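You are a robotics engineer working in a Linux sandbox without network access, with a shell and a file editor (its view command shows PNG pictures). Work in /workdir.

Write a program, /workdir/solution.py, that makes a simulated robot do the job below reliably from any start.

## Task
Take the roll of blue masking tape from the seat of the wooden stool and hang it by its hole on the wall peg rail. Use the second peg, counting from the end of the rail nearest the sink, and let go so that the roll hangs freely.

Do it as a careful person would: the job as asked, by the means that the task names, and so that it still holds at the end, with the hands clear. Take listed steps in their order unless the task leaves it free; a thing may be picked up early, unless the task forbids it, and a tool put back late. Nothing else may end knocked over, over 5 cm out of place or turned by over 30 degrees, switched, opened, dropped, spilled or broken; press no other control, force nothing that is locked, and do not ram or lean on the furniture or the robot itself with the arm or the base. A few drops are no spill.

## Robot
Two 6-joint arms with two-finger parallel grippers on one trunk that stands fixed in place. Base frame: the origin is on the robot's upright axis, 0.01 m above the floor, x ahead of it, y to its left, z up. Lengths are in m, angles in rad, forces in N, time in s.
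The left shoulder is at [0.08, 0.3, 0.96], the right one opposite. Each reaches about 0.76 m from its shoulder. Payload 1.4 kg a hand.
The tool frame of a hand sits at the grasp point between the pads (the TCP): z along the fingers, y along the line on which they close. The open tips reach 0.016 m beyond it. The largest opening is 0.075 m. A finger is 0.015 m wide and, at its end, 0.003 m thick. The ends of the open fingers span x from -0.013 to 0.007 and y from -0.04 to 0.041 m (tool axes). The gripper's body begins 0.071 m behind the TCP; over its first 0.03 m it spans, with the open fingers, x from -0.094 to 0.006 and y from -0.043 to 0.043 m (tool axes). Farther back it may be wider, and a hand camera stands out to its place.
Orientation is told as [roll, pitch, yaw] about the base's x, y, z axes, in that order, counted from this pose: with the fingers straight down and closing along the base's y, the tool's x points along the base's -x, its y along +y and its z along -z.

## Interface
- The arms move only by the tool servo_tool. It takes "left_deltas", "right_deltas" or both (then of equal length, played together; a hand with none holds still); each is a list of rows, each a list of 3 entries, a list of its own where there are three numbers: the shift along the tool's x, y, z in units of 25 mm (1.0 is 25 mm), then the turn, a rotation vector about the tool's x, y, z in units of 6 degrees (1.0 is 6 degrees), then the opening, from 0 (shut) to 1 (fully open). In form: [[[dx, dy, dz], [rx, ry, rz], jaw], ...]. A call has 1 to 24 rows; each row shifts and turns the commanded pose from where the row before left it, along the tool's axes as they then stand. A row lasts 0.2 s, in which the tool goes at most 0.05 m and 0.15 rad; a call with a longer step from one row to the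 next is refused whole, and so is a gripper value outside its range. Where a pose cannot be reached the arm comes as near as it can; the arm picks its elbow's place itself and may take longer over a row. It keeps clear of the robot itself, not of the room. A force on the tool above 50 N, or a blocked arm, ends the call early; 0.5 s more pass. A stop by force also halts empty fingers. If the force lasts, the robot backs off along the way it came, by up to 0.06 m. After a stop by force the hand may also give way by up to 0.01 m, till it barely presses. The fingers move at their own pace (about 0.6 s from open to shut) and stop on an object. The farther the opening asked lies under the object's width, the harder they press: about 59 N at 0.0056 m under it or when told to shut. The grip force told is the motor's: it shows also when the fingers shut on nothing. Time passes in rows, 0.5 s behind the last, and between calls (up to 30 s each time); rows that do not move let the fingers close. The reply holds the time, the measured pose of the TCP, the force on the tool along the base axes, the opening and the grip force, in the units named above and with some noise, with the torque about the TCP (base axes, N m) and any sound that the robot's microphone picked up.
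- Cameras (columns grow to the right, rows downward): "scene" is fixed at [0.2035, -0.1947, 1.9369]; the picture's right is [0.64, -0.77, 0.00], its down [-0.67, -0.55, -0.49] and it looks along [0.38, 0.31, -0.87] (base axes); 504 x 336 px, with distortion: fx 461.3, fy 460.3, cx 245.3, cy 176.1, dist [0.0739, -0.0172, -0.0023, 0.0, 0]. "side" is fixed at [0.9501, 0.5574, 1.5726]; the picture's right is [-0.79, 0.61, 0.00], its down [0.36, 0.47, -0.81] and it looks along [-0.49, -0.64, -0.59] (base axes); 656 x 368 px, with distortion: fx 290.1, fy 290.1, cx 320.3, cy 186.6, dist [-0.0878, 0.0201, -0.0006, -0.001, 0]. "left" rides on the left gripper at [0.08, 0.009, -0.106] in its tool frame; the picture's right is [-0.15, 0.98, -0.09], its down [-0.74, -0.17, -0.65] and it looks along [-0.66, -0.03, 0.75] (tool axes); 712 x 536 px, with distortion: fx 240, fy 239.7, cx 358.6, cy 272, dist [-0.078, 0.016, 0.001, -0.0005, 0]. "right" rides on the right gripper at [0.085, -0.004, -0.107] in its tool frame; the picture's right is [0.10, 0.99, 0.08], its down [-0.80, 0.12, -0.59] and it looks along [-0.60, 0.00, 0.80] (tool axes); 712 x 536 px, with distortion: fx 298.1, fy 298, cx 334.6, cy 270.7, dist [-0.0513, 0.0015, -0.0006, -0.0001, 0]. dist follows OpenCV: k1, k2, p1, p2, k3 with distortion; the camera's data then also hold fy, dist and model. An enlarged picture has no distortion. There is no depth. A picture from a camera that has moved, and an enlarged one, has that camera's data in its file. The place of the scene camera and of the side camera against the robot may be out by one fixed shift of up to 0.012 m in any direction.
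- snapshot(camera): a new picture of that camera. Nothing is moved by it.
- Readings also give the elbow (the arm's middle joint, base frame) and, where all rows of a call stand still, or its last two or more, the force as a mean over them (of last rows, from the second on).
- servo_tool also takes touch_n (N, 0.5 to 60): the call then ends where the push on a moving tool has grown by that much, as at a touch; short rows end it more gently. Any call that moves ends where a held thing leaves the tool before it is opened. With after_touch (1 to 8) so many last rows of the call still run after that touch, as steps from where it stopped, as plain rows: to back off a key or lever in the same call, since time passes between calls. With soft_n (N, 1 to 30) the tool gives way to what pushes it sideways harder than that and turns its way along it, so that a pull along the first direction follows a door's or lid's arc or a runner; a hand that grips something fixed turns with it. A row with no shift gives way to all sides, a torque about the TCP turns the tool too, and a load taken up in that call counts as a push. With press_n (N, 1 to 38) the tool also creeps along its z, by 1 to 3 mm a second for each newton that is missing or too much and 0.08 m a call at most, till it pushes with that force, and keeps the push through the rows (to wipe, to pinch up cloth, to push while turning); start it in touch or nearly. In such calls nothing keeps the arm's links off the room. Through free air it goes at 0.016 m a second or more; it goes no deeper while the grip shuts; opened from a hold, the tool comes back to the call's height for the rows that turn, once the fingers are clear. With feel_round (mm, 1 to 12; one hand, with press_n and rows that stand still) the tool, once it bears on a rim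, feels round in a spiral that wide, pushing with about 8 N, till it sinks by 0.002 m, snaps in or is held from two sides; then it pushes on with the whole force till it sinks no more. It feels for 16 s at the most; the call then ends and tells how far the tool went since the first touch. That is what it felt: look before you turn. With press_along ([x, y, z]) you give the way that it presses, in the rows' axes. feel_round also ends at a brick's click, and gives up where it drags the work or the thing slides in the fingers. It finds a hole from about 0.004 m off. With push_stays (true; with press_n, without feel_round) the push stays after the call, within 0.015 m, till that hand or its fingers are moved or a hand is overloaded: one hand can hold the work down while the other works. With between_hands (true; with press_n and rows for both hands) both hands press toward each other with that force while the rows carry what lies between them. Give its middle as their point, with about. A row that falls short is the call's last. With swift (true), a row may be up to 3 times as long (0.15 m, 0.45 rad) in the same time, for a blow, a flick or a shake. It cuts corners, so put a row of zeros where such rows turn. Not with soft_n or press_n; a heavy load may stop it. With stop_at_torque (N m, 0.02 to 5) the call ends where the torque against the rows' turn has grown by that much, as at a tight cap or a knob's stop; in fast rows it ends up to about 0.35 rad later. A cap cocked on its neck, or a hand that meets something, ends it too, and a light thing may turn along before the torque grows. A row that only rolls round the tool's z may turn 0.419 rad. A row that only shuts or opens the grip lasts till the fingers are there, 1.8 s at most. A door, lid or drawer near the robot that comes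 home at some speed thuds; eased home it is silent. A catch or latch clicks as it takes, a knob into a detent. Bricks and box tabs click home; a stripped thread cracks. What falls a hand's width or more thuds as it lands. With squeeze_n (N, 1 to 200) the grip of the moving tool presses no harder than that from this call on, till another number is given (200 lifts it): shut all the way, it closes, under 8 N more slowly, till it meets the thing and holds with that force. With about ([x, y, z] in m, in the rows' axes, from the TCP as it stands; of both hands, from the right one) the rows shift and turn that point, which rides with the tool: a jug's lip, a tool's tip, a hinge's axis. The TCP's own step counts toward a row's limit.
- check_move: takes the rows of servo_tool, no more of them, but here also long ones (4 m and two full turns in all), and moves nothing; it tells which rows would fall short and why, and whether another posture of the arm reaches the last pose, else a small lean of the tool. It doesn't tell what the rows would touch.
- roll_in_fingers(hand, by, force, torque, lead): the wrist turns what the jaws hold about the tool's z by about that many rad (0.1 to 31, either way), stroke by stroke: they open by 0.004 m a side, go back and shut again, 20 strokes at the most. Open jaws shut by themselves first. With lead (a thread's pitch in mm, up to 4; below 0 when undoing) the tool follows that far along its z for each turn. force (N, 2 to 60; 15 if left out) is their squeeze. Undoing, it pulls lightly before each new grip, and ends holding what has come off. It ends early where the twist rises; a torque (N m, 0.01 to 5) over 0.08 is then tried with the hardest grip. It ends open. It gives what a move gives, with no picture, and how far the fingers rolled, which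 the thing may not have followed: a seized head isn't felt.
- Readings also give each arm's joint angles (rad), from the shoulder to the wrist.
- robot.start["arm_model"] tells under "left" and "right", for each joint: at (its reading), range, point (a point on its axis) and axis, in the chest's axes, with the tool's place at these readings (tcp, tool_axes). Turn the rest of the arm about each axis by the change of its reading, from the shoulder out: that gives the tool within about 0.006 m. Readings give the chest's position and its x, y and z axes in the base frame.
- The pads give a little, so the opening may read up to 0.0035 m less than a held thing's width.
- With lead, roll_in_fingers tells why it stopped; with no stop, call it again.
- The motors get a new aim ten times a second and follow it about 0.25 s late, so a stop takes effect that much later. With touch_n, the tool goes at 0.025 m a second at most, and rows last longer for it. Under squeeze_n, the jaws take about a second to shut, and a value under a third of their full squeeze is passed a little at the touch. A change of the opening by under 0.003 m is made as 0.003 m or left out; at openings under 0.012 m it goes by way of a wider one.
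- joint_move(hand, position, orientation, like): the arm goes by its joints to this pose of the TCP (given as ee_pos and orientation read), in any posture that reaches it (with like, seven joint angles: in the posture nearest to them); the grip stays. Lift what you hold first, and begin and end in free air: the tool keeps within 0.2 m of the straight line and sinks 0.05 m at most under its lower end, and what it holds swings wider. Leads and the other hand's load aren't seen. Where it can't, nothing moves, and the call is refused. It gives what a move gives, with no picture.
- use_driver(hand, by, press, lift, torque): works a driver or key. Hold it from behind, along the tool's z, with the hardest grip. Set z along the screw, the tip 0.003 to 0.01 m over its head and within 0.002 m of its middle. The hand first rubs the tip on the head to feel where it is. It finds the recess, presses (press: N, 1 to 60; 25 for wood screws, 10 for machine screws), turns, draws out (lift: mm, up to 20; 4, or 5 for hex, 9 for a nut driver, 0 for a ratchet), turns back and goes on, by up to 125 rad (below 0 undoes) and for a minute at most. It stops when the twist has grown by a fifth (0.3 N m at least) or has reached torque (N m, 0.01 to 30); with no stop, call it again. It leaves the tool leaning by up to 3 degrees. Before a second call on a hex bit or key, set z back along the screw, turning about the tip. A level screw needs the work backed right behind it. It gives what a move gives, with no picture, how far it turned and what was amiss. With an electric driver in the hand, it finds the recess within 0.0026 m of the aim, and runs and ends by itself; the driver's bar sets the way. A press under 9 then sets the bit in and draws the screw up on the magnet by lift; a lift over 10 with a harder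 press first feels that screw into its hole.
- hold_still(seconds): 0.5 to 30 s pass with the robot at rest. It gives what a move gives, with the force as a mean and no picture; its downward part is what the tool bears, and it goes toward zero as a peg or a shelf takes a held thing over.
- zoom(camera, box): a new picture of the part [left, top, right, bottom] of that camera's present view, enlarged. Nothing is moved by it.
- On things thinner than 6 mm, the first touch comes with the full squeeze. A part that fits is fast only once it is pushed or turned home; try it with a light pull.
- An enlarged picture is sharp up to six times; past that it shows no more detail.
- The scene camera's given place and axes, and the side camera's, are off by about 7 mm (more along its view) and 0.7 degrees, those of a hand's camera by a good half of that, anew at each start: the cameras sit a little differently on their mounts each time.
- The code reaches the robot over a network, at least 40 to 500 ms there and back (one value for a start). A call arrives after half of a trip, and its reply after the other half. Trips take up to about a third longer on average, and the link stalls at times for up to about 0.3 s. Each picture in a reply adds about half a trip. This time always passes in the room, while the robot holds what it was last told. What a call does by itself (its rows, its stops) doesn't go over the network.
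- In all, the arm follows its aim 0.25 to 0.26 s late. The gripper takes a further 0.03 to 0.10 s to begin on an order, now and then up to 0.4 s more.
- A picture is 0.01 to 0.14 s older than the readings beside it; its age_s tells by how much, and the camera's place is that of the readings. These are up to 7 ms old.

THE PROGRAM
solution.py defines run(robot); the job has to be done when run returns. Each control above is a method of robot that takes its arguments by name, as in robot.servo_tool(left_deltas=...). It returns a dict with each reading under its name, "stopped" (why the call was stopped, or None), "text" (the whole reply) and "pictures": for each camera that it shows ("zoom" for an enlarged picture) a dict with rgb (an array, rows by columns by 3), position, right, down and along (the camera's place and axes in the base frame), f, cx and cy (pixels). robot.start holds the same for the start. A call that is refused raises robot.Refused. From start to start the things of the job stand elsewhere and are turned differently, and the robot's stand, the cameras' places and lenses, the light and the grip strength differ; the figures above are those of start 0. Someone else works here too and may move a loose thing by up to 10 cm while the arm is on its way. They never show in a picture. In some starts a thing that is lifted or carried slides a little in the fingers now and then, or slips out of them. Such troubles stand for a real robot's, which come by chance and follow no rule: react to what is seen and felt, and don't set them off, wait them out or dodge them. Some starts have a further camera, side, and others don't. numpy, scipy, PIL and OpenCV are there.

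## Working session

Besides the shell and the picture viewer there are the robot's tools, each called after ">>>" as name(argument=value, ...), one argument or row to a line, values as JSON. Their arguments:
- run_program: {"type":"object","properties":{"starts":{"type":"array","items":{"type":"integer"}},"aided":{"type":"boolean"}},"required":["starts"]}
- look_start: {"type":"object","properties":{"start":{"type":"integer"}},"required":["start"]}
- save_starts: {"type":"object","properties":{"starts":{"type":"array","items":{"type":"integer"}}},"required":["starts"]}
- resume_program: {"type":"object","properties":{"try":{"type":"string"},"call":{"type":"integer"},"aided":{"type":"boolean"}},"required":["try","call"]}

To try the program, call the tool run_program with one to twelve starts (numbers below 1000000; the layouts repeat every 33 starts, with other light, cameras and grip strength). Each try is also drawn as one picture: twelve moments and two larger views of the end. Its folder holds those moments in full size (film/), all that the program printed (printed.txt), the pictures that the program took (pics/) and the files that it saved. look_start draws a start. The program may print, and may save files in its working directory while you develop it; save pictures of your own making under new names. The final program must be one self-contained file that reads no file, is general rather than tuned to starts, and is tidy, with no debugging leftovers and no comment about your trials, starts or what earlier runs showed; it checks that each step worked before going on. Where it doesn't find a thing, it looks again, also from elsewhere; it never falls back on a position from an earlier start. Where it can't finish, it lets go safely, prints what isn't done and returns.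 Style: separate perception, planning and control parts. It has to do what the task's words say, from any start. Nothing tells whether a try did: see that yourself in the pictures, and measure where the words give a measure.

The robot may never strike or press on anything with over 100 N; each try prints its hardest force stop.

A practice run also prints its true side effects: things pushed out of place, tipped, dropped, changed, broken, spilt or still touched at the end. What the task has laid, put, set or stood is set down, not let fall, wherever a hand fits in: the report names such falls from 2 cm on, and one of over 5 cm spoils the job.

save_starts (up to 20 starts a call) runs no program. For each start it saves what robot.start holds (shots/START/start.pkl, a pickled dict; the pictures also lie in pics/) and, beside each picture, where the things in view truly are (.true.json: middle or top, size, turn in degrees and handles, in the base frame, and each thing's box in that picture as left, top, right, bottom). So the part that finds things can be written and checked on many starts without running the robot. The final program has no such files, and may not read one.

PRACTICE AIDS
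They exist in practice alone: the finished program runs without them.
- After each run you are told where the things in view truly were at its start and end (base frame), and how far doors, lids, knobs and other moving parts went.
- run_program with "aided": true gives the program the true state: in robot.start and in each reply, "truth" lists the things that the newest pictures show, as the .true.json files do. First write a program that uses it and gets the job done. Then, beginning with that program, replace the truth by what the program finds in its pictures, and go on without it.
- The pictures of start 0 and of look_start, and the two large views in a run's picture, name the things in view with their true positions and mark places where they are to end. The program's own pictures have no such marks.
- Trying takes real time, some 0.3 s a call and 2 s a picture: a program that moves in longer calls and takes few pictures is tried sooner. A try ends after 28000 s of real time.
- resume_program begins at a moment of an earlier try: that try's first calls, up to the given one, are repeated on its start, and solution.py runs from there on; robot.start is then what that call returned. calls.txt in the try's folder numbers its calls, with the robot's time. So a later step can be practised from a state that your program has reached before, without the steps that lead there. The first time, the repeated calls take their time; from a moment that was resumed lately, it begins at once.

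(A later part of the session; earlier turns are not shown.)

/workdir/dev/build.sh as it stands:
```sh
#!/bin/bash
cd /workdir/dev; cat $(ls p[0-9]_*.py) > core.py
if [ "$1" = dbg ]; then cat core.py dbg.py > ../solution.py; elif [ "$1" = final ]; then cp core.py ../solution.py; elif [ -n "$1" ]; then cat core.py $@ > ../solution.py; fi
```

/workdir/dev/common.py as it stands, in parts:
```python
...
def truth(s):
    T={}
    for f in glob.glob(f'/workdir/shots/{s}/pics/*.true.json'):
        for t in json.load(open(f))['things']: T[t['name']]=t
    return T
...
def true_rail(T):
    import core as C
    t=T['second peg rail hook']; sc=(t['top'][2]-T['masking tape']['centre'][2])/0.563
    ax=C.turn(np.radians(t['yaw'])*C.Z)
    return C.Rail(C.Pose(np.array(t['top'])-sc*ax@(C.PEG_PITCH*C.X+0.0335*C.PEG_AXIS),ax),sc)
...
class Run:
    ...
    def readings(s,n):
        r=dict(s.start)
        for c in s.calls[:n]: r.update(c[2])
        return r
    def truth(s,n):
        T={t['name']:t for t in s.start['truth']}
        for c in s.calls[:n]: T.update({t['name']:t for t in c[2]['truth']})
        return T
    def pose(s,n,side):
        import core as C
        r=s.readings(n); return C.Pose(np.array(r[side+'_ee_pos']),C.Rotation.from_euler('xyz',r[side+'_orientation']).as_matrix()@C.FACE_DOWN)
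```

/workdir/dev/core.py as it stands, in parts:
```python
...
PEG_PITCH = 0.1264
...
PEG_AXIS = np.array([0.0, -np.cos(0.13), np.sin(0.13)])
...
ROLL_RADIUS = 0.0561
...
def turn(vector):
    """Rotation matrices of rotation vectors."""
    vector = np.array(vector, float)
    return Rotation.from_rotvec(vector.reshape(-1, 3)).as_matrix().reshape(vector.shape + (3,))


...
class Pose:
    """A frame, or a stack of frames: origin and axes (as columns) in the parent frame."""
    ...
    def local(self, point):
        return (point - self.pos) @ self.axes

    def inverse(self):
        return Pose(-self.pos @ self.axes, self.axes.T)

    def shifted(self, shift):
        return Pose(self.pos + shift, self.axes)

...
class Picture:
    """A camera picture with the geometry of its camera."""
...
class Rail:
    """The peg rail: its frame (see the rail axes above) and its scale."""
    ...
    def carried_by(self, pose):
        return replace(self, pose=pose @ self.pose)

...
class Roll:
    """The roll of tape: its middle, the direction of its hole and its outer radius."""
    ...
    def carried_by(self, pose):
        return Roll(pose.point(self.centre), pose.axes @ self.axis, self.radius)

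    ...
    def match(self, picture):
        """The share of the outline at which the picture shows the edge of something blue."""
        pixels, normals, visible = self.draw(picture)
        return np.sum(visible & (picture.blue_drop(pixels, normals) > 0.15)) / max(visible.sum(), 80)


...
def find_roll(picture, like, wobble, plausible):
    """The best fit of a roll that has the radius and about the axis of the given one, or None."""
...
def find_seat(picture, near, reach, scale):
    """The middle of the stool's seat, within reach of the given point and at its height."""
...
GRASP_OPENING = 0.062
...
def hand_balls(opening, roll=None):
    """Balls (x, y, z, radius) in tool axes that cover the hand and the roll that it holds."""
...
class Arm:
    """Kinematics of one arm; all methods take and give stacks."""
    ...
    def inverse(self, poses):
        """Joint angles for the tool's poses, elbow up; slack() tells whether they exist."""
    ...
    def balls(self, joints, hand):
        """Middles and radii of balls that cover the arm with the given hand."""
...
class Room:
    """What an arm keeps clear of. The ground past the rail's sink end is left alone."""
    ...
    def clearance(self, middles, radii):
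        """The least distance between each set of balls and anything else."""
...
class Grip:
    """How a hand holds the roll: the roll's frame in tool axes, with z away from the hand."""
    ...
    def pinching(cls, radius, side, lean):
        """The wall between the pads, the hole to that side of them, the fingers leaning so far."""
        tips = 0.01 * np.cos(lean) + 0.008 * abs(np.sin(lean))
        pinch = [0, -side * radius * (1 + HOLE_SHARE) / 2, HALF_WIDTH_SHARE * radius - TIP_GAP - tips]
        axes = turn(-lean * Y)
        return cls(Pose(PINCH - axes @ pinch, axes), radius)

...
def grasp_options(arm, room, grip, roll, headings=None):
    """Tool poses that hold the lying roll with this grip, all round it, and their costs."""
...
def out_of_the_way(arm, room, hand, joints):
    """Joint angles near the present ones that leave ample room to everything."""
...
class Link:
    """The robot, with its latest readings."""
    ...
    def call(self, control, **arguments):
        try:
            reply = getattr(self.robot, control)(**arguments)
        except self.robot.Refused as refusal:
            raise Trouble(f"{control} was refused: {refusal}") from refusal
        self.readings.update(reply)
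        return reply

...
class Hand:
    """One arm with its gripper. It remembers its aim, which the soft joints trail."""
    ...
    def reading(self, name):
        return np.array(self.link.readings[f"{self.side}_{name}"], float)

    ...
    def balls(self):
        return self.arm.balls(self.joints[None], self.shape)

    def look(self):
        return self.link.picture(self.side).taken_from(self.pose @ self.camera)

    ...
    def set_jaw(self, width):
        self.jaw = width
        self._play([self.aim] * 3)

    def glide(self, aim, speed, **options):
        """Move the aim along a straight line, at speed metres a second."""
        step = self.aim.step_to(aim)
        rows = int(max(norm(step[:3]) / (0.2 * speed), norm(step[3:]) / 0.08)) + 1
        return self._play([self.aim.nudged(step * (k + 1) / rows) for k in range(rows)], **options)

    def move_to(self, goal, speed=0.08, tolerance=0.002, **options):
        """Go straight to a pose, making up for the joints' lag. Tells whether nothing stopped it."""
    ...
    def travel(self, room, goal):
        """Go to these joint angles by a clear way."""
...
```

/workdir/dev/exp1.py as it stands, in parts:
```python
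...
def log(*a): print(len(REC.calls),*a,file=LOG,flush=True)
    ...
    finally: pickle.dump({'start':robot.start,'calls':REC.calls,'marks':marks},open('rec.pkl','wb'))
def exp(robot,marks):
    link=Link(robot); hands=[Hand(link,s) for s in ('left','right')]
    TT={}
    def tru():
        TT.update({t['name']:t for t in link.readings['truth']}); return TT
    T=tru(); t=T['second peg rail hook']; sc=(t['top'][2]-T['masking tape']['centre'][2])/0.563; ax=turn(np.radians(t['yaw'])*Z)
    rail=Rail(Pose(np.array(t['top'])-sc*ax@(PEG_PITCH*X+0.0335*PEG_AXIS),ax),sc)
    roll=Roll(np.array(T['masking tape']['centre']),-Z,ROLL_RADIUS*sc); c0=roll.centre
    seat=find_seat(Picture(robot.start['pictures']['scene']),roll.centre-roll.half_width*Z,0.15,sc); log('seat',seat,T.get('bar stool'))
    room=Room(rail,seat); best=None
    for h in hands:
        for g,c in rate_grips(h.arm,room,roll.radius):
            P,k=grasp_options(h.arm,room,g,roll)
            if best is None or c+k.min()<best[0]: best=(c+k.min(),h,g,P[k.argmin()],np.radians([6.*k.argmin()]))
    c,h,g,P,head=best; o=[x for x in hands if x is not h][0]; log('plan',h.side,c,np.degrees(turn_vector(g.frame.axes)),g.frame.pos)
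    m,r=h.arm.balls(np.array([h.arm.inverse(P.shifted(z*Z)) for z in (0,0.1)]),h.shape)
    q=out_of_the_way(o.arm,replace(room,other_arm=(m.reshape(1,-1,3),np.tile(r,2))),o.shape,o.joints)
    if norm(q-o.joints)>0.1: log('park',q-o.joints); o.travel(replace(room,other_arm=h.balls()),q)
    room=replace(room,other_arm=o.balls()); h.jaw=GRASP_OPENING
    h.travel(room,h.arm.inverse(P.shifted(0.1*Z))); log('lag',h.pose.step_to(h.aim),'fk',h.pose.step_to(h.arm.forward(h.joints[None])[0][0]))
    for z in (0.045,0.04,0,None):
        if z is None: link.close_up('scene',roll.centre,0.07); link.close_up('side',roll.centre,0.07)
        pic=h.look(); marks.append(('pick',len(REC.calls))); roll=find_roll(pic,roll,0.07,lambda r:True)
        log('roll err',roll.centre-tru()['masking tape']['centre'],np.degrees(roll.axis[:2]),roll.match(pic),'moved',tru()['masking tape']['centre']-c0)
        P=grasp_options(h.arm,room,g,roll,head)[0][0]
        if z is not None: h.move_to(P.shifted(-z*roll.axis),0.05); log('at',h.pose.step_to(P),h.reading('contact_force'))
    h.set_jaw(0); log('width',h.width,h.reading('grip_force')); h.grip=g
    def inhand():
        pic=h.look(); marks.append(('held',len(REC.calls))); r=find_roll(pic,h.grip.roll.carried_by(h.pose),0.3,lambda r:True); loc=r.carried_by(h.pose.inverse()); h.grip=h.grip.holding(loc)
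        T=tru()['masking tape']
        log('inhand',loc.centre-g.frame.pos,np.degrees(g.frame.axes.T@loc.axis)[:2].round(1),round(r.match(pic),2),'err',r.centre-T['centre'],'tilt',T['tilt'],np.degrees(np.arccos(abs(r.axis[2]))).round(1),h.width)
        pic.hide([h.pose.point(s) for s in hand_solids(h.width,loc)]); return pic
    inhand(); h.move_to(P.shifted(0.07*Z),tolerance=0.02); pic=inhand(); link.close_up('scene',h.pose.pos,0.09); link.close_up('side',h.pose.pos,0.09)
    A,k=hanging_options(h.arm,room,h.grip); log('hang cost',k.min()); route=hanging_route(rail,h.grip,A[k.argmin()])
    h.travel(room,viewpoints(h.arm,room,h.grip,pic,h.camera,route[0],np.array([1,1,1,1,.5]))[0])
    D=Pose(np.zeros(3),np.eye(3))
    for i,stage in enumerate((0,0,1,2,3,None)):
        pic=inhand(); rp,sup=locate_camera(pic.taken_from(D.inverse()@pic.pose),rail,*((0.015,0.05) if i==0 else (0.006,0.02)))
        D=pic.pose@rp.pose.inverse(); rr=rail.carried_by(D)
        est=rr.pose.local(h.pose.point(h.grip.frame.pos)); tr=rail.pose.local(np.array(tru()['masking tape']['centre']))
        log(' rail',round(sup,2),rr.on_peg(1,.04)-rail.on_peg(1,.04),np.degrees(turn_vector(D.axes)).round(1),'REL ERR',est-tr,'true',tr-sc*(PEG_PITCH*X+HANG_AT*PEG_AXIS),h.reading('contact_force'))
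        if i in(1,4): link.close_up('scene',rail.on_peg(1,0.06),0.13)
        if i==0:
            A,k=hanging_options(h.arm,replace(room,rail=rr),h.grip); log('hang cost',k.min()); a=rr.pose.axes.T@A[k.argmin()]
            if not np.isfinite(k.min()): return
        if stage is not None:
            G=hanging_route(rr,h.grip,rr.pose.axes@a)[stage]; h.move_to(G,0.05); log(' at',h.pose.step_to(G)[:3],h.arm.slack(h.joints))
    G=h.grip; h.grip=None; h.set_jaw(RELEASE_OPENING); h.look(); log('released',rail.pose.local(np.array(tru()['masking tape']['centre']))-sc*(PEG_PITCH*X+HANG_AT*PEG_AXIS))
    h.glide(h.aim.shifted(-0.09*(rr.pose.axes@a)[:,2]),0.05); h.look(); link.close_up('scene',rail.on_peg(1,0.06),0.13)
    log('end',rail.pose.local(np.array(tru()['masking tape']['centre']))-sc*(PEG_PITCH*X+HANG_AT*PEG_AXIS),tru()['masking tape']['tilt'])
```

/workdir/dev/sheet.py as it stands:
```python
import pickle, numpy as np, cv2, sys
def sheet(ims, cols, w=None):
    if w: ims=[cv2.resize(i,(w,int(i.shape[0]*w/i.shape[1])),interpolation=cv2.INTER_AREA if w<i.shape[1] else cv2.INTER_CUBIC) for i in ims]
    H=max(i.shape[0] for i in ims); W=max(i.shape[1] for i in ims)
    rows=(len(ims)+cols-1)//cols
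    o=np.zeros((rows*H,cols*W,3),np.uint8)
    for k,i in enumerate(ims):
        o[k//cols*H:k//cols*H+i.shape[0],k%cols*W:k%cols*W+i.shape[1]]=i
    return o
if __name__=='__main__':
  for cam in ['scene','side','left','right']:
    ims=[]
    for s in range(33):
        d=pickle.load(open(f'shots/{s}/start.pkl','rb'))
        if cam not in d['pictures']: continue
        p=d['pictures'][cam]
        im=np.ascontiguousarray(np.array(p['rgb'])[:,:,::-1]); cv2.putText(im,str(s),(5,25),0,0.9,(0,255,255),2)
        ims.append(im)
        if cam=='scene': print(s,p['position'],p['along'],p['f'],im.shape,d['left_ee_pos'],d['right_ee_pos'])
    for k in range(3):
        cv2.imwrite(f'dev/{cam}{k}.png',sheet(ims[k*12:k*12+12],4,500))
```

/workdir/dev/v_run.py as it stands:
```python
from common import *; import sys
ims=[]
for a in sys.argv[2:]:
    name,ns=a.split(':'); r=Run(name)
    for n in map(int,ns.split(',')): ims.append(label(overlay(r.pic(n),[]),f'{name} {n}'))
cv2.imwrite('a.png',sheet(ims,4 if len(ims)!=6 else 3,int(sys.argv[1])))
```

View /workdir/dev/a.png

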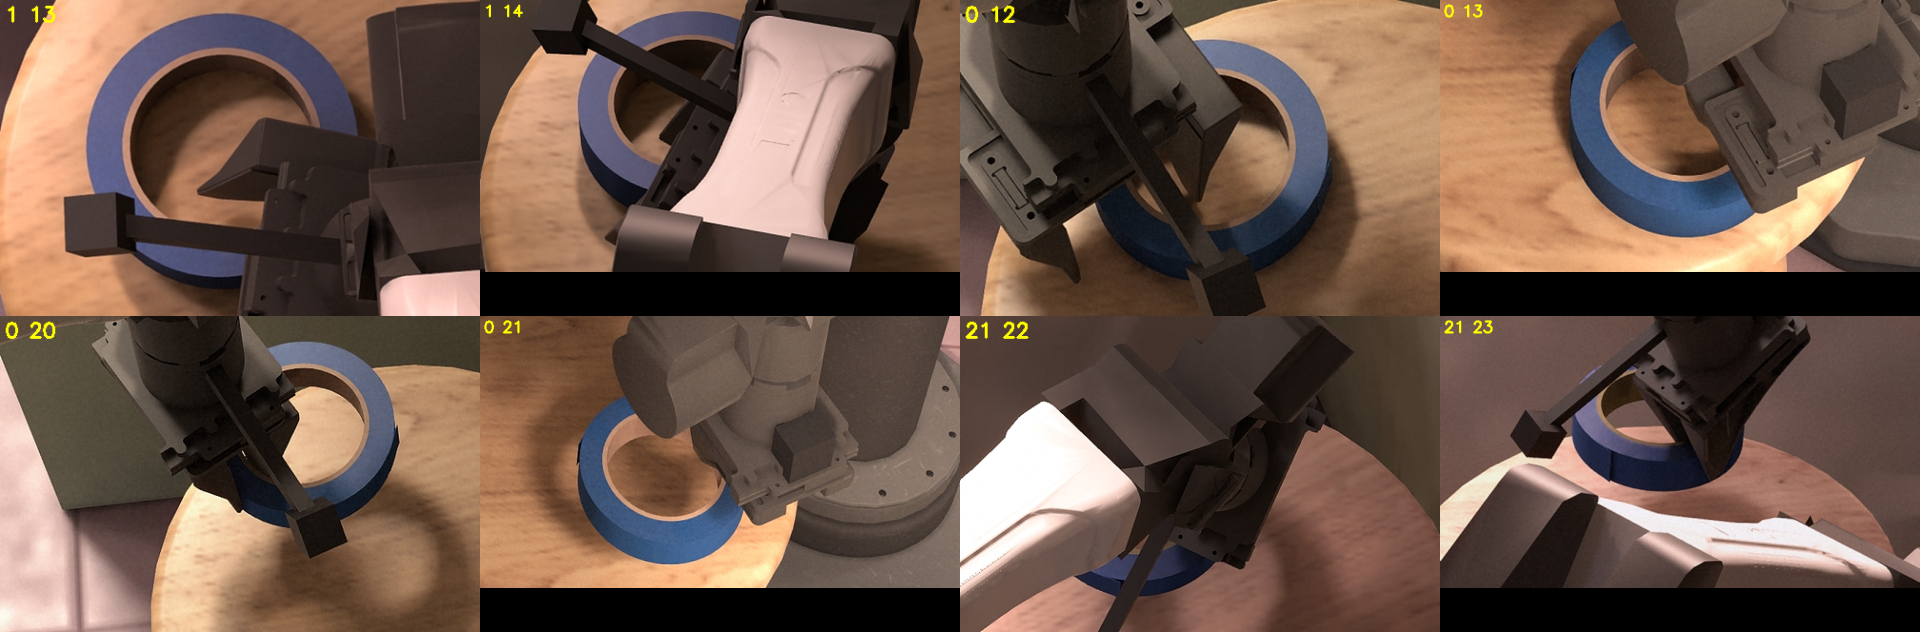

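View /workdir/start0/pics/000_scene.png

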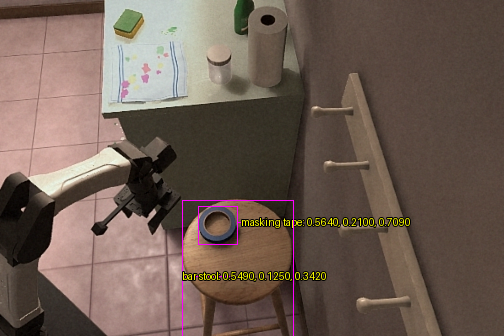

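```bash
cd /workdir && for s in 0 1 21; do echo == $s; cat runs/007_start$s/log.txt | cut -c1-260; done; cat runs/007_start1/calls.txt | cut -c1-150 | tail -12; cat runs/007_start1/printed.txt | tail -20; cat dev/t_plan.py
```

```text
== 0
0 seat [0.544  0.12   0.6971] {'name': 'bar stool', 'centre': [0.549, 0.125, 0.342], 'size': [0.361, 0.361, 0.709], 'yaw': 139.0, 'tilt': 0, 'foot_top_z': [-0.012, 0.697]}
0 plan left 0.17981586738490782 [0. 0. 0.] [-0.003  -0.0449  0.0081]
0 park [ 0.2285 -0.1525  0.1105 -0.0015 -0.055  -0.0148]
2 lag [ 0.0006 -0.0009 -0.0036  0.0069  0.0051  0.0016] fk [ 0.0006  0.0006 -0.0001 -0.0003 -0.0001  0.0021]
3 roll err [-0.0065 -0.0057 -0.0025] [0.7294 3.0693] 1.0 moved [0. 0. 0.]
5 at [ 0.0018  0.0026 -0.0438 -0.0024 -0.004  -0.0057] [2.  0.4 0.8]
6 roll err [-0.0054 -0.0065 -0.0028] [-0.5335  2.8464] 0.8981481481481481 moved [0. 0. 0.]
8 at [-0.0018  0.0019 -0.0405 -0.0049 -0.0002  0.    ] [-6.6  2.4  1. ]
9 roll err [-0.0055 -0.0055 -0.003 ] [-0.854   2.7873] 0.8981481481481481 moved [0. 0. 0.]
11 at [ 0.0004  0.0003  0.0004  0.0014 -0.0012  0.004 ] [ 0.7 -0.5  1.4]
14 roll err [-0.0045 -0.0038 -0.0031] [-0.0377  1.6295] 0.8333333333333334 moved [0. 0. 0.]
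15 width 0.0181 58.5
16 inhand [-0.0062  0.0013 -0.0012] [ 0.8 -1.1] 0.77 err [-0.0041 -0.0034 -0.0027] tilt 0 1.4 0.0181
19 inhand [-0.0064  0.0003 -0.0011] [ 0.8 -0.3] 0.73 err [-0.0023 -0.0045 -0.0018] tilt 1 0.7 0.0181
21 hang cost 0.3945167782687984
23 inhand [-0.0022  0.0001  0.0056] [ 8.4 -1.9] 0.77 err [ 0.0054 -0.0041  0.0004] tilt 103 77.5 0.0155
23  rail 0.87 [ 0.0079 -0.002  -0.0167] [4.5 0.3 0.7] REL ERR [-0.     -0.0013  0.0064] true [ 0.0079 -0.1977  0.0029] [ 2.6 -2.   0.3]
23 hang cost 0.41016372910725496
25  at [ 0.0004 -0.0005  0.0001] 0.46048999999999984
26 inhand [-0.0017  0.0003  0.0053] [ 8.9 -1.6] 0.75 err [ 0.0043 -0.0033 -0.0003] tilt 87 86.2 0.0155
26  rail 0.3 [ 0.0031 -0.0023 -0.0132] [ 4.7 -0.6  0.7] REL ERR [-0.0008  0.0019  0.0089] true [-0.0008 -0.0865 -0.0161] [-6.5  1.8 -3.5]
31  at [-0.0005 -0.0001  0.0001] 0.47448999999999986
32 inhand [-0.0018  0.0001  0.0053] [ 8.9 -1.3] 0.78 err [ 0.0026 -0.0059  0.0009] tilt 88 87.0 0.0155
32  rail 0.34 [-0.0042  0.0012 -0.0145] [ 4.8 -0.8  0.8] REL ERR [-0.0006  0.0098  0.0117] true [-0.0009 -0.0893 -0.0141] [ 3.3 -0.4 -0.3]
34  at [-0.0001 -0.0005  0.0009] 0.47448999999999986
35 inhand [-0.0016  0.0002  0.0053] [ 8.8 -1.4] 0.75 err [ 0.0032 -0.0063  0.0001] tilt 88 87.3 0.0155
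35  rail 0.2 [-0.0073 -0.0056 -0.0153] [ 4.8 -0.8  0.2] REL ERR [-0.0066  0.0083  0.0134] true [ 0.0013 -0.0483 -0.0181] [-4.8  3.2 -3. ]
36  at [ 0.     -0.0004 -0.0009] 0.47448999999999986
37 inhand [-0.0018  0.0004  0.0052] [ 8.7 -1.9] 0.66 err [ 0.0019 -0.0062  0.0003] tilt 88 87.8 0.0155
37  rail 0.38 [ 0.003  -0.0084 -0.0079] [ 5.1 -1.1 -0.1] REL ERR [ 0.0009 -0.0013  0.0086] true [ 0.0069 -0.0081 -0.0291] [-7.3  5.2 -4. ]
40  at [-0.0008  0.0005 -0.0001] 0.47848999999999986
41 inhand [-0.0015  0.0004  0.0053] [ 9.6 -1.6] 0.69 err [ 0.0031 -0.0031  0.0008] tilt 88 87.1 0.0155
41  rail 0.4 [ 0.0043 -0.0058 -0.0081] [ 4.8 -1.1 -0. ] REL ERR [ 0.001  -0.0014  0.0093] true [ 0.0015  0.0033 -0.0371] [ 3.3 -2.  -0.6]
43 released [-0.0004  0.0196 -0.0411]
46 end [-0.0004  0.0196 -0.0411] 87
== 1
0 seat [ 0.566  -0.002   0.7828] None
0 plan right 2.1834224284787727 [  0. -24.   0.] [-0.0043  0.0496  0.009 ]
1 lag [ 0.0023 -0.0015  0.0016 -0.0038  0.0029 -0.0107] fk [ 0.0003 -0.0003 -0.0001  0.0012  0.0015  0.0005]
2 roll err [-0.0026 -0.0202  0.0042] [ 1.4546 -2.3503] 0.8703703703703703 moved [0. 0. 0.]
5 at [ 0.0005 -0.0005 -0.0447  0.0083  0.0013  0.0012] [-0.9  0.3 -1.5]
6 roll err [ 0.0056 -0.0146 -0.0053] [-0.5267 -2.2098] 0.8611111111111112 moved [0. 0. 0.]
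8 at [-0.0004 -0.0014 -0.0416 -0.0054 -0.0036  0.0005] [-8.5 -3.5 -0.6]
9 roll err [ 0.0035 -0.0163 -0.0006] [-0.2686 -2.4531] 0.7840909090909091 moved [0. 0. 0.]
12 at [-0.0013 -0.0014 -0.     -0.0093  0.0052  0.0008] [-3.  -0.4  1.6]
15 roll err [ 0.0077 -0.0143 -0.0047] [-1.4591 -2.2915] 0.7777777777777778 moved [ 0.    -0.001  0.   ]
16 width 0.0211 51.7
17 inhand [-0.0136 -0.0035  0.004 ] [-1.1 -1.9] 0.71 err [ 0.0071 -0.0134 -0.0045] tilt 0 3.5 0.0211
18 STOP stopped in row 4 (right hand): the held thing left the tool; the commanded pose is now the measured one
== 21
0 seat [0.498 0.124 0.767] {'name': 'bar stool', 'centre': [0.523, 0.133, 0.383], 'size': [0.392, 0.392, 0.769], 'yaw': 139.0, 'tilt': 0, 'foot_top_z': [-0.002, 0.767]}
0 plan left 1.6120714878922677 [ 0. 24.  0.] [-0.0016  0.0488  0.0091]
0 park [ 0.2155  0.0475 -0.0228 -0.0119  0.0277 -0.0477]
2 lag [ 0.0014 -0.0001 -0.0037  0.0046  0.0031  0.001 ] fk [ 0.0007  0.0002  0.0007 -0.0009 -0.0025  0.0014]
3 roll err [-0.0008  0.0009  0.0001] [0.4208 1.6108] 1.0 moved [0. 0. 0.]
7 at [-0.0012  0.0009 -0.0474 -0.0001  0.003   0.0033] [ 0.4 -0.5  0.4]
8 roll err [ 0.0004 -0.0008  0.0005] [-0.0914  1.4661] 0.9814814814814815 moved [0. 0. 0.]
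9 at [ 0.0007  0.0002 -0.041  -0.0046  0.0019  0.0026] [-13.5   4.5  -1.2]
10 roll err [-0.0001 -0.0014 -0.0001] [-0.058  1.231] 0.9629629629629629 moved [0. 0. 0.]
14 at [ 0.0003  0.0006  0.0026 -0.0005 -0.0008 -0.0017] [ 7.2 -2.8  0.6]
17 roll err [0.0009 0.     0.001 ] [-0.4921  0.9086] 0.8703703703703703 moved [0. 0. 0.]
18 width 0.0173 57.9
19 inhand [ 0.0006 -0.0023 -0.0067] [0.8 1.7] 0.82 err [0.0018 0.0008 0.0002] tilt 1 2.4 0.0173
21 inhand [ 0.0004 -0.0017 -0.0067] [0.6 1.4] 0.81 err [0.0008 0.0023 0.0021] tilt 4 4.4 0.0173
23 hang cost 3.9789831514401435
25 inhand [ 0.0002 -0.0017 -0.0064] [0.7 1.4] 0.81 err [ 0.0077  0.003  -0.003 ] tilt 93 87.4 0.017
25  rail 2.85 [ 0.0141 -0.0056 -0.0145] [2.4 1.3 0.9] REL ERR [-0.0042 -0.0055  0.001 ] true [-0.1018 -0.1979 -0.0811] [ 4.9 -2.7  0.9]
25 hang cost inf
7 11.8 s servo_tool
8 12.8 s servo_tool
9 12.9 s snapshot
10 14.8 s servo_tool
11 15.6 s servo_tool
12 16.5 s servo_tool
13 16.6 s zoom
14 16.9 s zoom
15 17.1 s snapshot
16 19.1 s servo_tool
17 19.2 s snapshot
18 21.4 s servo_tool
Traceback (most recent call last):
  File "solution.py", line 950, in run
    try: exp(REC,marks)
         ~~~^^^^^^^^^^^
  File "solution.py", line 984, in exp
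    inhand(); h.move_to(P.shifted(0.07*Z),tolerance=0.02); pic=inhand(); link.close_up('scene',h.pose.pos,0.09); link.close_up('side',h.pose.pos,0.09)
              ~~~~~~~~~^^^^^^^^^^^^^^^^^^^^^^^^^^^^^^^^^^
  File "solution.py", line 917, in move_to
    if not self.glide(goal.nudged(lead), speed, **options):
           ~~~~~~~~~~^^^^^^^^^^^^^^^^^^^^^^^^^^^^^^^^^^^^^
  File "solution.py", line 911, in glide
    return self._play([self.aim.nudged(step * (k + 1) / rows) for k in range(rows)], **options)
           ~~~~~~~~~~^^^^^^^^^^^^^^^^^^^^^^^^^^^^^^^^^^^^^^^^^^^^^^^^^^^^^^^^^^^^^^^^^^^^^^^^^^
  File "solution.py", line 898, in _play
    raise Trouble("the roll slipped out of the fingers")
<run_path>.Trouble: the roll slipped out of the fingers
from common import *; from core import *; import time,sys
from multiprocessing import Pool
def one(s):
    d=load(s); T=truth(s); tr=true_rail(T); roll=Roll(np.array(T['masking tape']['centre']),-Z,ROLL_RADIUS*tr.scale)
    seat=tr.point([0.057,-0.233,0]); seat[2]=roll.centre[2]-roll.half_width
    room=Room(tr,seat); out=f'{s} {tr.scale:.2f}'; t=time.time()
    spots=[seat+Z*roll.half_width+0.1*c for c in circle(12)]; sc=np.full(12,np.inf)
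    for side in ['left','right']:
        arm=Arm(d,side)
        q=np.random.default_rng(0).uniform(arm.low,arm.high,(200,6)); q[:,1]=np.abs(q[:,1])*.5; q[:,2]=0.4+q[:,2]*.4; assert np.abs(arm.inverse(arm.forward(q)[0])-q).max()<0.05
        best=None
        for g,c in rate_grips(arm,room,roll.radius):
            P,k=grasp_options(arm,room,g,roll)
            sc=np.minimum(sc,[c+grasp_options(arm,room,g,replace(roll,centre=p))[1].min() for p in spots])
            if np.isfinite(k.min()) and (best is None or c+k.min()<best[0]): best=(c+k.min(),c,g,P[[k.argmin()]])
        if best:
            g=best[2]; A,k=hanging_options(arm,room,g); a=A[[k.argmin()]]; R=hanging_route(tr,g,a)
            out+=f" | {side} c={best[0]:.1f} h={best[1]:.1f} lean={-np.degrees(turn_vector(g.frame.axes)[1]):.0f} s={np.sign(g.frame.pos[1]):.0f} into={np.round(tr.pose.axes.T@a[0][:,2],2)[[0,2]]} y={R[0].axes[0,2,1]:.2f} q={np.round(arm.inverse(R[2])[0],1)} g={np.round(arm.inverse(best[3])[0],1)}"
    return out+f' spots {np.isinf(sc).sum()} {(sc>4).sum()}'
if __name__=='__main__':
    for o in Pool(2).map(one,range(33)): print(o)
```

```bash
cd /workdir/dev && python v_run.py 480 007_start1:15,17 007_start0:14,16 007_start21:15,17,18,21 2>&1 | tail -3; python - <<'E'
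from common import *
r=Run('007_start1')
for i,c in enumerate(r.calls): print(i+1,c[0],c[2]['text'][:700].replace('\n',' | ') if i>=15 else '')
E
```

```text
    (c,p),=s.calls[n-1][2]['pictures'].items()
    ^^^^^^
ValueError: not enough values to unpack (expected 1, got 0)
1 servo_tool 
2 snapshot 
3 servo_tool 
4 servo_tool 
5 servo_tool 
6 snapshot 
7 servo_tool 
8 servo_tool 
9 snapshot 
10 servo_tool 
11 servo_tool 
12 servo_tool 
13 zoom 
14 zoom 
15 snapshot 
16 servo_tool time_s: 19.1 | left_ee_pos: [0.397, 0.2969, 0.8847] | left_orientation: [-0.007, 0.0, -0.01] | left_contact_force: [-0.4, 0.1, 0.3] | left_mean force: [-0.23, -0.3, -0.08] | left_ft_torque: [0.01, 0.06, 0.0] | left_gripper_width: 0.075 | left_grip_force: 0.0 | left_joint angles: [0.007, 0.466, 0.0, 1.628, 1.045, 1.564, -0.005] | left_elbow: [0.1992, 0.2992, 1.1959] | right_ee_pos: [0.5046, 0.0439, 0.8103] | right_orientation: [0.0, 0.387, -1.37] | right_contact_force: [5.7, 3.6, 1.3] | right_mean force: [4.89, 2.52, 1.19] | right_ft_torque: [0.14, -0.06, 0.02] | right_gripper_width: 0.0211 | right_grip_force: 51.7 | right_joint angles: [0.48, 1.201, 0.0, 0.747, 1.082, 1.199, 1.871] | right_elbow: [0.296, -0.177, 1.0552] | right 
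17 snapshot taken
18 servo_tool time_s: 21.4 | left_ee_pos: [0.397, 0.2967, 0.8847] | left_orientation: [-0.007, 0.0, -0.012] | left_contact_force: [0.6, 0.5, 0.0] | left_ft_torque: [0.0, -0.03, -0.03] | left_gripper_width: 0.075 | left_grip_force: 0.0 | left_joint angles: [0.007, 0.466, 0.0, 1.628, 1.045, 1.564, -0.005] | left_elbow: [0.1992, 0.2992, 1.1959] | right_ee_pos: [0.4981, 0.0364, 0.8661] | right_orientation: [-0.063, 0.345, -1.395] | right_contact_force: [-1.4, -0.3, 0.5] | right_ft_torque: [0.02, -0.01, -0.03] | right_gripper_width: 0.0 | right_grip_force: 37.6 | right_joint angles: [0.48, 1.299, 0.0, 0.311, 1.487, 1.222, 1.871] | right_elbow: [0.3029, -0.173, 1.0311] | right joints allow a turn about the tool's z of: [0.175, 0.0] | chest positi
```

```bash
cd /workdir/dev && python - <<'E'
s=open('exp1.py').read()
head=s[:s.index('def exp(robot,marks):')]
open('rec.py','w').write(head)
open('exp2.py','w').write('''
def exp(robot,marks):
    link=Link(robot); hands=[Hand(link,s) for s in ('left','right')]
    TT={}
    def tru():
        TT.update({t['name']:t for t in link.readings['truth']}); return TT
    T=tru(); t=T['second peg rail hook']; sc=(t['top'][2]-T['masking tape']['centre'][2])/0.563; ax=turn(np.radians(t['yaw'])*Z)
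    rail=Rail(Pose(np.array(t['top'])-sc*ax@(PEG_PITCH*X+0.0335*PEG_AXIS),ax),sc)
    roll=Roll(np.array(T['masking tape']['centre']),-Z,ROLL_RADIUS*sc); c0=roll.centre
    seat=find_seat(Picture(robot.start['pictures']['scene']),roll.centre-roll.half_width*Z,0.15,sc); log('seat',seat,sc,T['masking tape'])
    room=Room(rail,seat); h,o=hands
    first=True
    for lean,deeper in [(0,0),(-12,0),(-24,0),(-36,0),(12,0),(24,0),(32,0),(0,-0.005),(12,-0.005),(24,-0.005),(0,0.003),(12,0.003),(24,0.003)]:
      try:
        best=None
        for side in (1,-1):
            g=Grip.pinching(roll.radius,side,np.radians(lean))
            g=Grip(g.frame.shifted(g.frame.axes@[-0.006-lean/24*0.007,0,-deeper]),g.radius)
            P,k=grasp_options(h.arm,replace(room,other_arm=None),g,roll)
            if best is None or k.min()<best[0]: best=(k.min(),g,P[k.argmin()],np.radians([6.*k.argmin()]),side)
        c,g,P,head,side=best; log('==== lean',lean,'deeper',deeper,'side',side,'cost',c)
        if not np.isfinite(c): continue
        if first:
            q=o.joints+[-0.4,0,0,0,0,0]; o.travel(replace(room,other_arm=h.balls()),q); room=replace(room,other_arm=o.balls()); first=False
        h.jaw=GRASP_OPENING
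        h.travel(room,h.arm.inverse(P.shifted(0.08*Z)))
        for z in (0.04,0,None):
            pic=h.look(); marks.append(('pick',len(REC.calls))); roll=find_roll(pic,roll,0.07,lambda r:True)
            P=grasp_options(h.arm,room,g,roll,head)[0][0]
            if z is not None: h.move_to(P.shifted(-z*roll.axis),0.05)
        def inhand(tag):
            pic=h.look(); marks.append(('held',len(REC.calls))); r=find_roll(pic,g.roll.carried_by(h.pose),0.3,lambda r:True); loc=r.carried_by(h.pose.inverse())
            T=tru()['masking tape']
            log(tag,(g.frame.local(loc.centre)*1000).round(1),np.degrees(g.frame.axes.T@loc.axis)[:2].round(1),round(r.match(pic),2),'err',((r.centre-T['centre'])*1000).round(1),'tilt',T['tilt'],'z',round(T['centre'][2]-c0[2],3),'w',h.width,h.reading('contact_force'))
        inhand('open  ')
        h.set_jaw(0); h.grip=g
        inhand('closed'); aim=h.aim; h.glide(aim.shifted(0.025*Z),0.04); inhand('lifted')
        link.call('hold_still',seconds=3); inhand('later ')
        h.glide(aim,0.04); h.grip=None; h.set_jaw(GRASP_OPENING)
      except Trouble as e: log('TROUBLE',e); h.grip=None; h.glide(h.aim.shifted(0.03*Z),0.06); h.set_jaw(GRASP_OPENING)
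      h.glide(h.aim.shifted(0.05*Z),0.06)
''')
E
./build.sh rec.py exp2.py
```

```text
(no output)
```

>>> run_program(
  starts=[33],
  aided=true,
)

```text
start 33: the program ran to its end; ended at 56 s after 52 calls; force stops 0; side effects: none; picture: runs/008_start33/film.png
truly, at the start (base frame, m): masking tape middle [0.564, 0.21, 0.709], turned 33.0 degrees; second peg rail hook top [0.638, -0.069, 1.246], turned -134.0 degrees; bar stool middle [0.549, 0.125, 0.342], turned 139.0 degrees
truly, at the end (base frame, m): masking tape middle [0.564, 0.21, 0.709], turned 33.0 degrees; second peg rail hook top [0.638, -0.069, 1.246], turned -134.0 degrees
```

```bash
cd /workdir && cat runs/008_start33/log.txt | cut -c1-220
```

```text
0 seat [0.564  0.13   0.6971] 0.9538188277087035 {'name': 'masking tape', 'centre': [0.564, 0.21, 0.709], 'size': [0.107, 0.107, 0.024], 'yaw': 33.0, 'tilt': 0, 'foot_top_z': [0.697, 0.721]}
0 ==== lean 0 deeper 0 side 1 cost 0.0
1 STOP stopped in row 4 (right hand): the arm was blocked; the commanded pose is now the measured one
1 TROUBLE the right arm was stopped on its way
4 ==== lean -12 deeper 0 side 1 cost 0.0
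5 STOP stopped in row 5 (right hand): the arm was blocked (forearm on something outside); the commanded pose is now the measured one
5 TROUBLE the right arm was stopped on its way
8 ==== lean -24 deeper 0 side 1 cost 0.0
9 STOP stopped in row 4 (right hand): the arm was blocked (forearm on something outside); the commanded pose is now the measured one
9 TROUBLE the right arm was stopped on its way
12 ==== lean -36 deeper 0 side 1 cost 0.0
13 STOP stopped in row 4 (right hand): the arm was blocked (forearm on something outside); the commanded pose is now the measured one
13 TROUBLE the right arm was stopped on its way
16 ==== lean 12 deeper 0 side 1 cost 0.0
17 STOP stopped in row 4 (right hand): the arm was blocked; the commanded pose is now the measured one
17 TROUBLE the right arm was stopped on its way
20 ==== lean 24 deeper 0 side -1 cost 0.041881874452142594
21 STOP stopped in row 4 (right hand): the arm was blocked; the commanded pose is now the measured one
21 TROUBLE the right arm was stopped on its way
24 ==== lean 32 deeper 0 side -1 cost 0.46174162485854964
25 STOP stopped in row 4 (right hand): the arm was blocked (forearm on something outside); the commanded pose is now the measured one
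25 TROUBLE the right arm was stopped on its way
28 ==== lean 0 deeper -0.005 side 1 cost 0.0
29 STOP stopped in row 4 (right hand): the arm was blocked; the commanded pose is now the measured one
29 TROUBLE the right arm was stopped on its way
32 ==== lean 12 deeper -0.005 side 1 cost 0.0
33 STOP stopped in row 4 (right hand): the arm was blocked (forearm on something outside); the commanded pose is now the measured one
33 TROUBLE the right arm was stopped on its way
36 ==== lean 24 deeper -0.005 side 1 cost 0.0
37 STOP stopped in row 4 (right hand): the arm was blocked; the commanded pose is now the measured one
37 TROUBLE the right arm was stopped on its way
40 ==== lean 0 deeper 0.003 side 1 cost 0.0
41 STOP stopped in row 4 (right hand): the arm was blocked; the commanded pose is now the measured one
41 TROUBLE the right arm was stopped on its way
44 ==== lean 12 deeper 0.003 side 1 cost 0.0
45 STOP stopped in row 4 (right hand): the arm was blocked; the commanded pose is now the measured one
45 TROUBLE the right arm was stopped on its way
48 ==== lean 24 deeper 0.003 side -1 cost 0.16538953025550526
49 STOP stopped in row 4 (right hand): the arm was blocked; the commanded pose is now the measured one
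49 TROUBLE the right arm was stopped on its way
```

View /workdir/runs/008_start33/film.png

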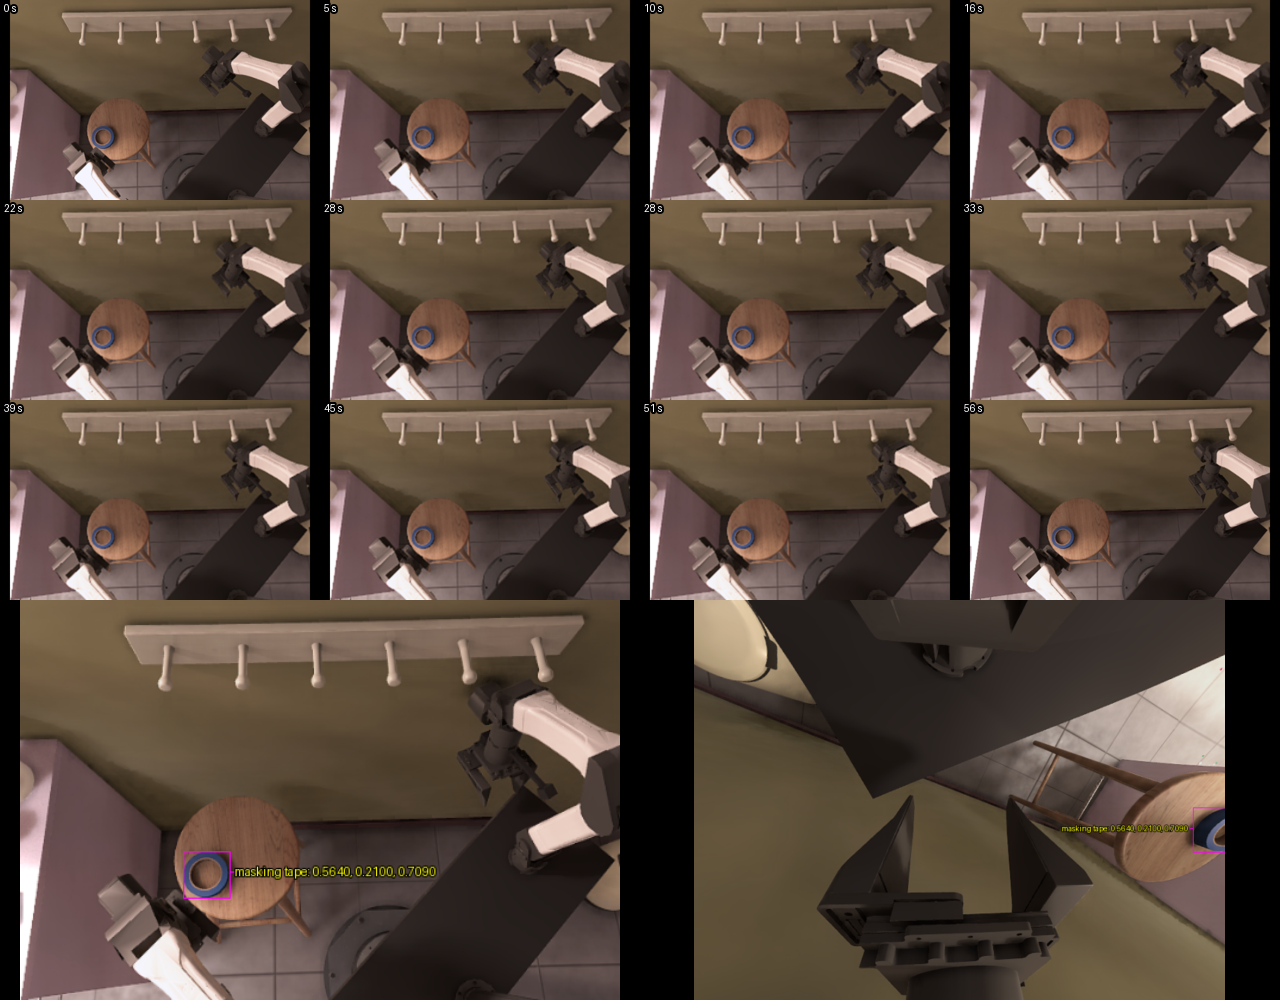

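```bash
cd /workdir/dev && python - <<'E'
from common import *; from core import *
r=Run('008_start33'); T=r.truth(0); rail=true_rail(T); room=Room(rail,np.array([.549,.125,.697])); arm=Arm(r.start,'right')
for n in (0,1,5,9):
    q=np.array(r.readings(n)['right_joint angles'])[arm.real_joints]
    m,rad=arm.balls(q[None],hand_balls(0.075))
    print(q,room.clearance(m,rad),room.clearance(m[0][:,None],rad[:,None]).argmin(), r.readings(n)['right_contact_force'])
E
```

```text
[-0.005  0.141  2.066  0.941  1.578 -0.005] [0.0033] 9 [0.0, -0.8, 0.5]
[-0.08   0.14   2.068  0.944  1.585 -0.002] [-0.0135] 9 [-0.9, -0.9, 0.4]
[-0.106  0.119  2.086  0.984  1.578 -0.002] [-0.0129] 9 [-5.5, 1.1, -0.4]
[-0.126  0.11   2.089  1.023  1.573  0.002] [-0.0135] 9 [-0.2, 0.8, 0.2]
```

```bash
cd /workdir/dev && python - <<'E'
s=open('exp2.py').read()
s=s.replace("q=o.joints+[-0.4,0,0,0,0,0];","q=out_of_the_way(o.arm,room,o.shape,o.joints);")
s=s.replace("except Trouble as e: log('TROUBLE',e);","except Trouble as e:\n        if 'slipped' not in str(e): raise\n        log('TROUBLE',e);")
open('exp2.py','w').write(s)
E
./build.sh rec.py exp2.py
```

```text
(no output)
```

>>> run_program(
  starts=[33],
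  aided=true,
)

```text
start 33: the program crashed; ended at 143 s after 120 calls; force stops 0; side effects: masking tape on the floor; picture: runs/009_start33/film.png
truly, at the start (base frame, m): masking tape middle [0.564, 0.21, 0.709], turned 33.0 degrees; second peg rail hook top [0.638, -0.069, 1.246], turned -134.0 degrees; bar stool middle [0.549, 0.125, 0.342], turned 139.0 degrees
truly, at the end (base frame, m): masking tape middle [0.319, 0.279, 0.004], turned -111.0 degrees; second peg rail hook top [0.638, -0.069, 1.246], turned -134.0 degrees; bar stool middle [0.549, 0.124, 0.342], turned 139.0 degrees
Traceback (most recent call last):
  File "solution.py", line 950, in run
    try: exp(REC,marks)
         ~~~^^^^^^^^^^^
  File "solution.py", line 980, in exp
    P=grasp_options(h.arm,room,g,roll,head)[0][0]
      ~~~~~~~~~~~~~^^^^^^^^^^^^^^^^^^^^^^^^
  File "solution.py", line 731, in grasp_options
    axes = turn_between(-Z, roll.axis) @ turn(headings[:, None] * Z) @ FACE_DOWN
                            ^^^^^^^^^
AttributeError: 'NoneType' object has no attribute 'axis'
```

```bash
cd /workdir && cat runs/009_start33/log.txt | cut -c1-220
```

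```text
0 seat [0.564  0.13   0.6971] 0.9538188277087035 {'name': 'masking tape', 'centre': [0.564, 0.21, 0.709], 'size': [0.107, 0.107, 0.024], 'yaw': 33.0, 'tilt': 0, 'foot_top_z': [0.697, 0.721]}
0 ==== lean 0 deeper 0 side 1 cost 0.0
12 open   [-2.4 -0.9 -0.7] [ 0.2 -0.1] 0.8 err [4.9 0.8 5.5] tilt 0 z 0.0 w 0.0622 [-9.1  2.   2.4]
14 closed [14.   2.3 -2.8] [0.8 1.2] 0.84 err [6.2 1.5 5.5] tilt 2 z 0.002 w 0.0178 [-2.2  1.3  0.6]
16 lifted [14.1  2.3 -2.8] [0.8 1. ] 0.83 err [6.8 1.8 5.9] tilt 1 z 0.011 w 0.0178 [ 2.3 -1.1 -1.5]
18 later  [14.   2.3 -2.7] [0.9 1.2] 0.83 err [6.8 1.5 5.8] tilt 1 z 0.011 w 0.0178 [ 2.6  0.3 -2.8]
21 ==== lean -12 deeper 0 side 1 cost 0.0
34 open   [1.7 1.4 0.4] [0.5 0.4] 0.81 err [-8.2  2.1  4.6] tilt 0 z 0.0 w 0.0618 [-6.4  1.5  2.3]
36 closed [14.8  2.4  0.4] [0.4 1.1] 0.78 err [-8.4  2.7  4.7] tilt 1 z 0.001 w 0.0178 [-2.6  0.6  1.8]
38 lifted [14.1  2.6  6.7] [-2.1 -0.5] 0.82 err [-7.6  2.3  6.4] tilt 0 z 0.002 w 0.017 [ 7.4 -1.7 -3.2]
40 later  [14.4  2.6  6.5] [-2.  -0.2] 0.81 err [-8.1  2.7  6.2] tilt 0 z 0.002 w 0.017 [ 1.2  0.5 -3. ]
43 ==== lean -24 deeper 0 side 1 cost 0.0
50 open   [-1.8 -1.9 -0.2] [-0.3  0.7] 0.81 err [-8.1  3.   2.3] tilt 0 z 0.0 w 0.0622 [-1.4 -0.3  2.6]
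52 closed [12.   1.8 -2.5] [-0.1  1.4] 0.83 err [-8.7  3.3  3.2] tilt 1 z 0.001 w 0.0163 [-1.   0.1  1.6]
54 lifted [12.2  2.2 -2.6] [-0.2  1.1] 0.81 err [-8.6  3.3  4.6] tilt 2 z 0.01 w 0.0163 [ 2.3 -0.4 -4.5]
56 later  [12.7  2.1 -2.8] [-0.2  1.4] 0.81 err [-8.2  3.3  4.7] tilt 2 z 0.01 w 0.0163 [ 2.8 -1.  -2.4]
59 ==== lean -36 deeper 0 side 1 cost 0.0
68 open   [-2.3 -2.1 -0.3] [-0.5 -0.4] 0.85 err [-9.1  1.6  1. ] tilt 0 z 0.0 w 0.0614 [-4.3  1.2  3.6]
70 closed [10.9  1.9  0.4] [0.6 0.6] 0.86 err [-8.9  3.   0.9] tilt 1 z 0.001 w 0.0181 [-2.5  0.3  2.2]
72 lifted [11.3  2.   0.3] [0.4 0.3] 0.85 err [-9.6  2.8  2.8] tilt 1 z 0.012 w 0.0181 [ 2.4  0.  -3.1]
74 later  [11.   2.   0.3] [0.4 0.4] 0.86 err [-9.3  2.7  2.6] tilt 1 z 0.012 w 0.0181 [ 0.9  0.1 -2.4]
77 ==== lean 12 deeper 0 side 1 cost 0.0
90 open   [-1.8  0.9 -2.9] [-0.9 -1.2] 0.8 err [4.9 2.1 7.9] tilt 0 z 0.0 w 0.0614 [ 3.7 -1.4 -2.2]
92 closed [14.   1.4 -3.7] [ 0.9 -2.3] 0.81 err [5.5 2.  7.1] tilt 0 z 0.001 w 0.0192 [-0.5  0.1 -0.1]
94 lifted [14.   1.5 -3.6] [ 0.7 -2.3] 0.81 err [6.5 2.2 7.3] tilt 0 z 0.018 w 0.0192 [ 1.5 -1.2 -2.4]
96 later  [14.1  1.6 -3.8] [ 0.6 -2.1] 0.81 err [6.3 2.2 7.3] tilt 0 z 0.018 w 0.0189 [ 0.4 -0.3 -3.8]
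99 ==== lean 24 deeper 0 side 1 cost 0.0
109 open   [-1.7 -0.1  1.2] [-0.5 -0.3] 0.75 err [ 3.3  2.2 10.1] tilt 0 z 0.0 w 0.0625 [ 2.8 -2.8 -1.1]
111 closed [20.8  1.6  1.7] [-3.4 -0.2] 0.73 err [5.5 0.8 9.9] tilt 2 z 0.001 w 0.017 [ 1.7 -1.4  0. ]
113 lifted [20.9  1.7  1.8] [-3.8 -1.1] 0.76 err [ 5.1  1.4 11. ] tilt 2 z 0.016 w 0.017 [ 2.9 -0.9 -2.4]
115 later  [21.   1.8  1.7] [-3.8 -1.7] 0.77 err [ 5.1  1.3 11. ] tilt 2 z 0.016 w 0.017 [ 3.8 -1.6 -3.3]
118 ==== lean 32 deeper 0 side 1 cost 0.0
```

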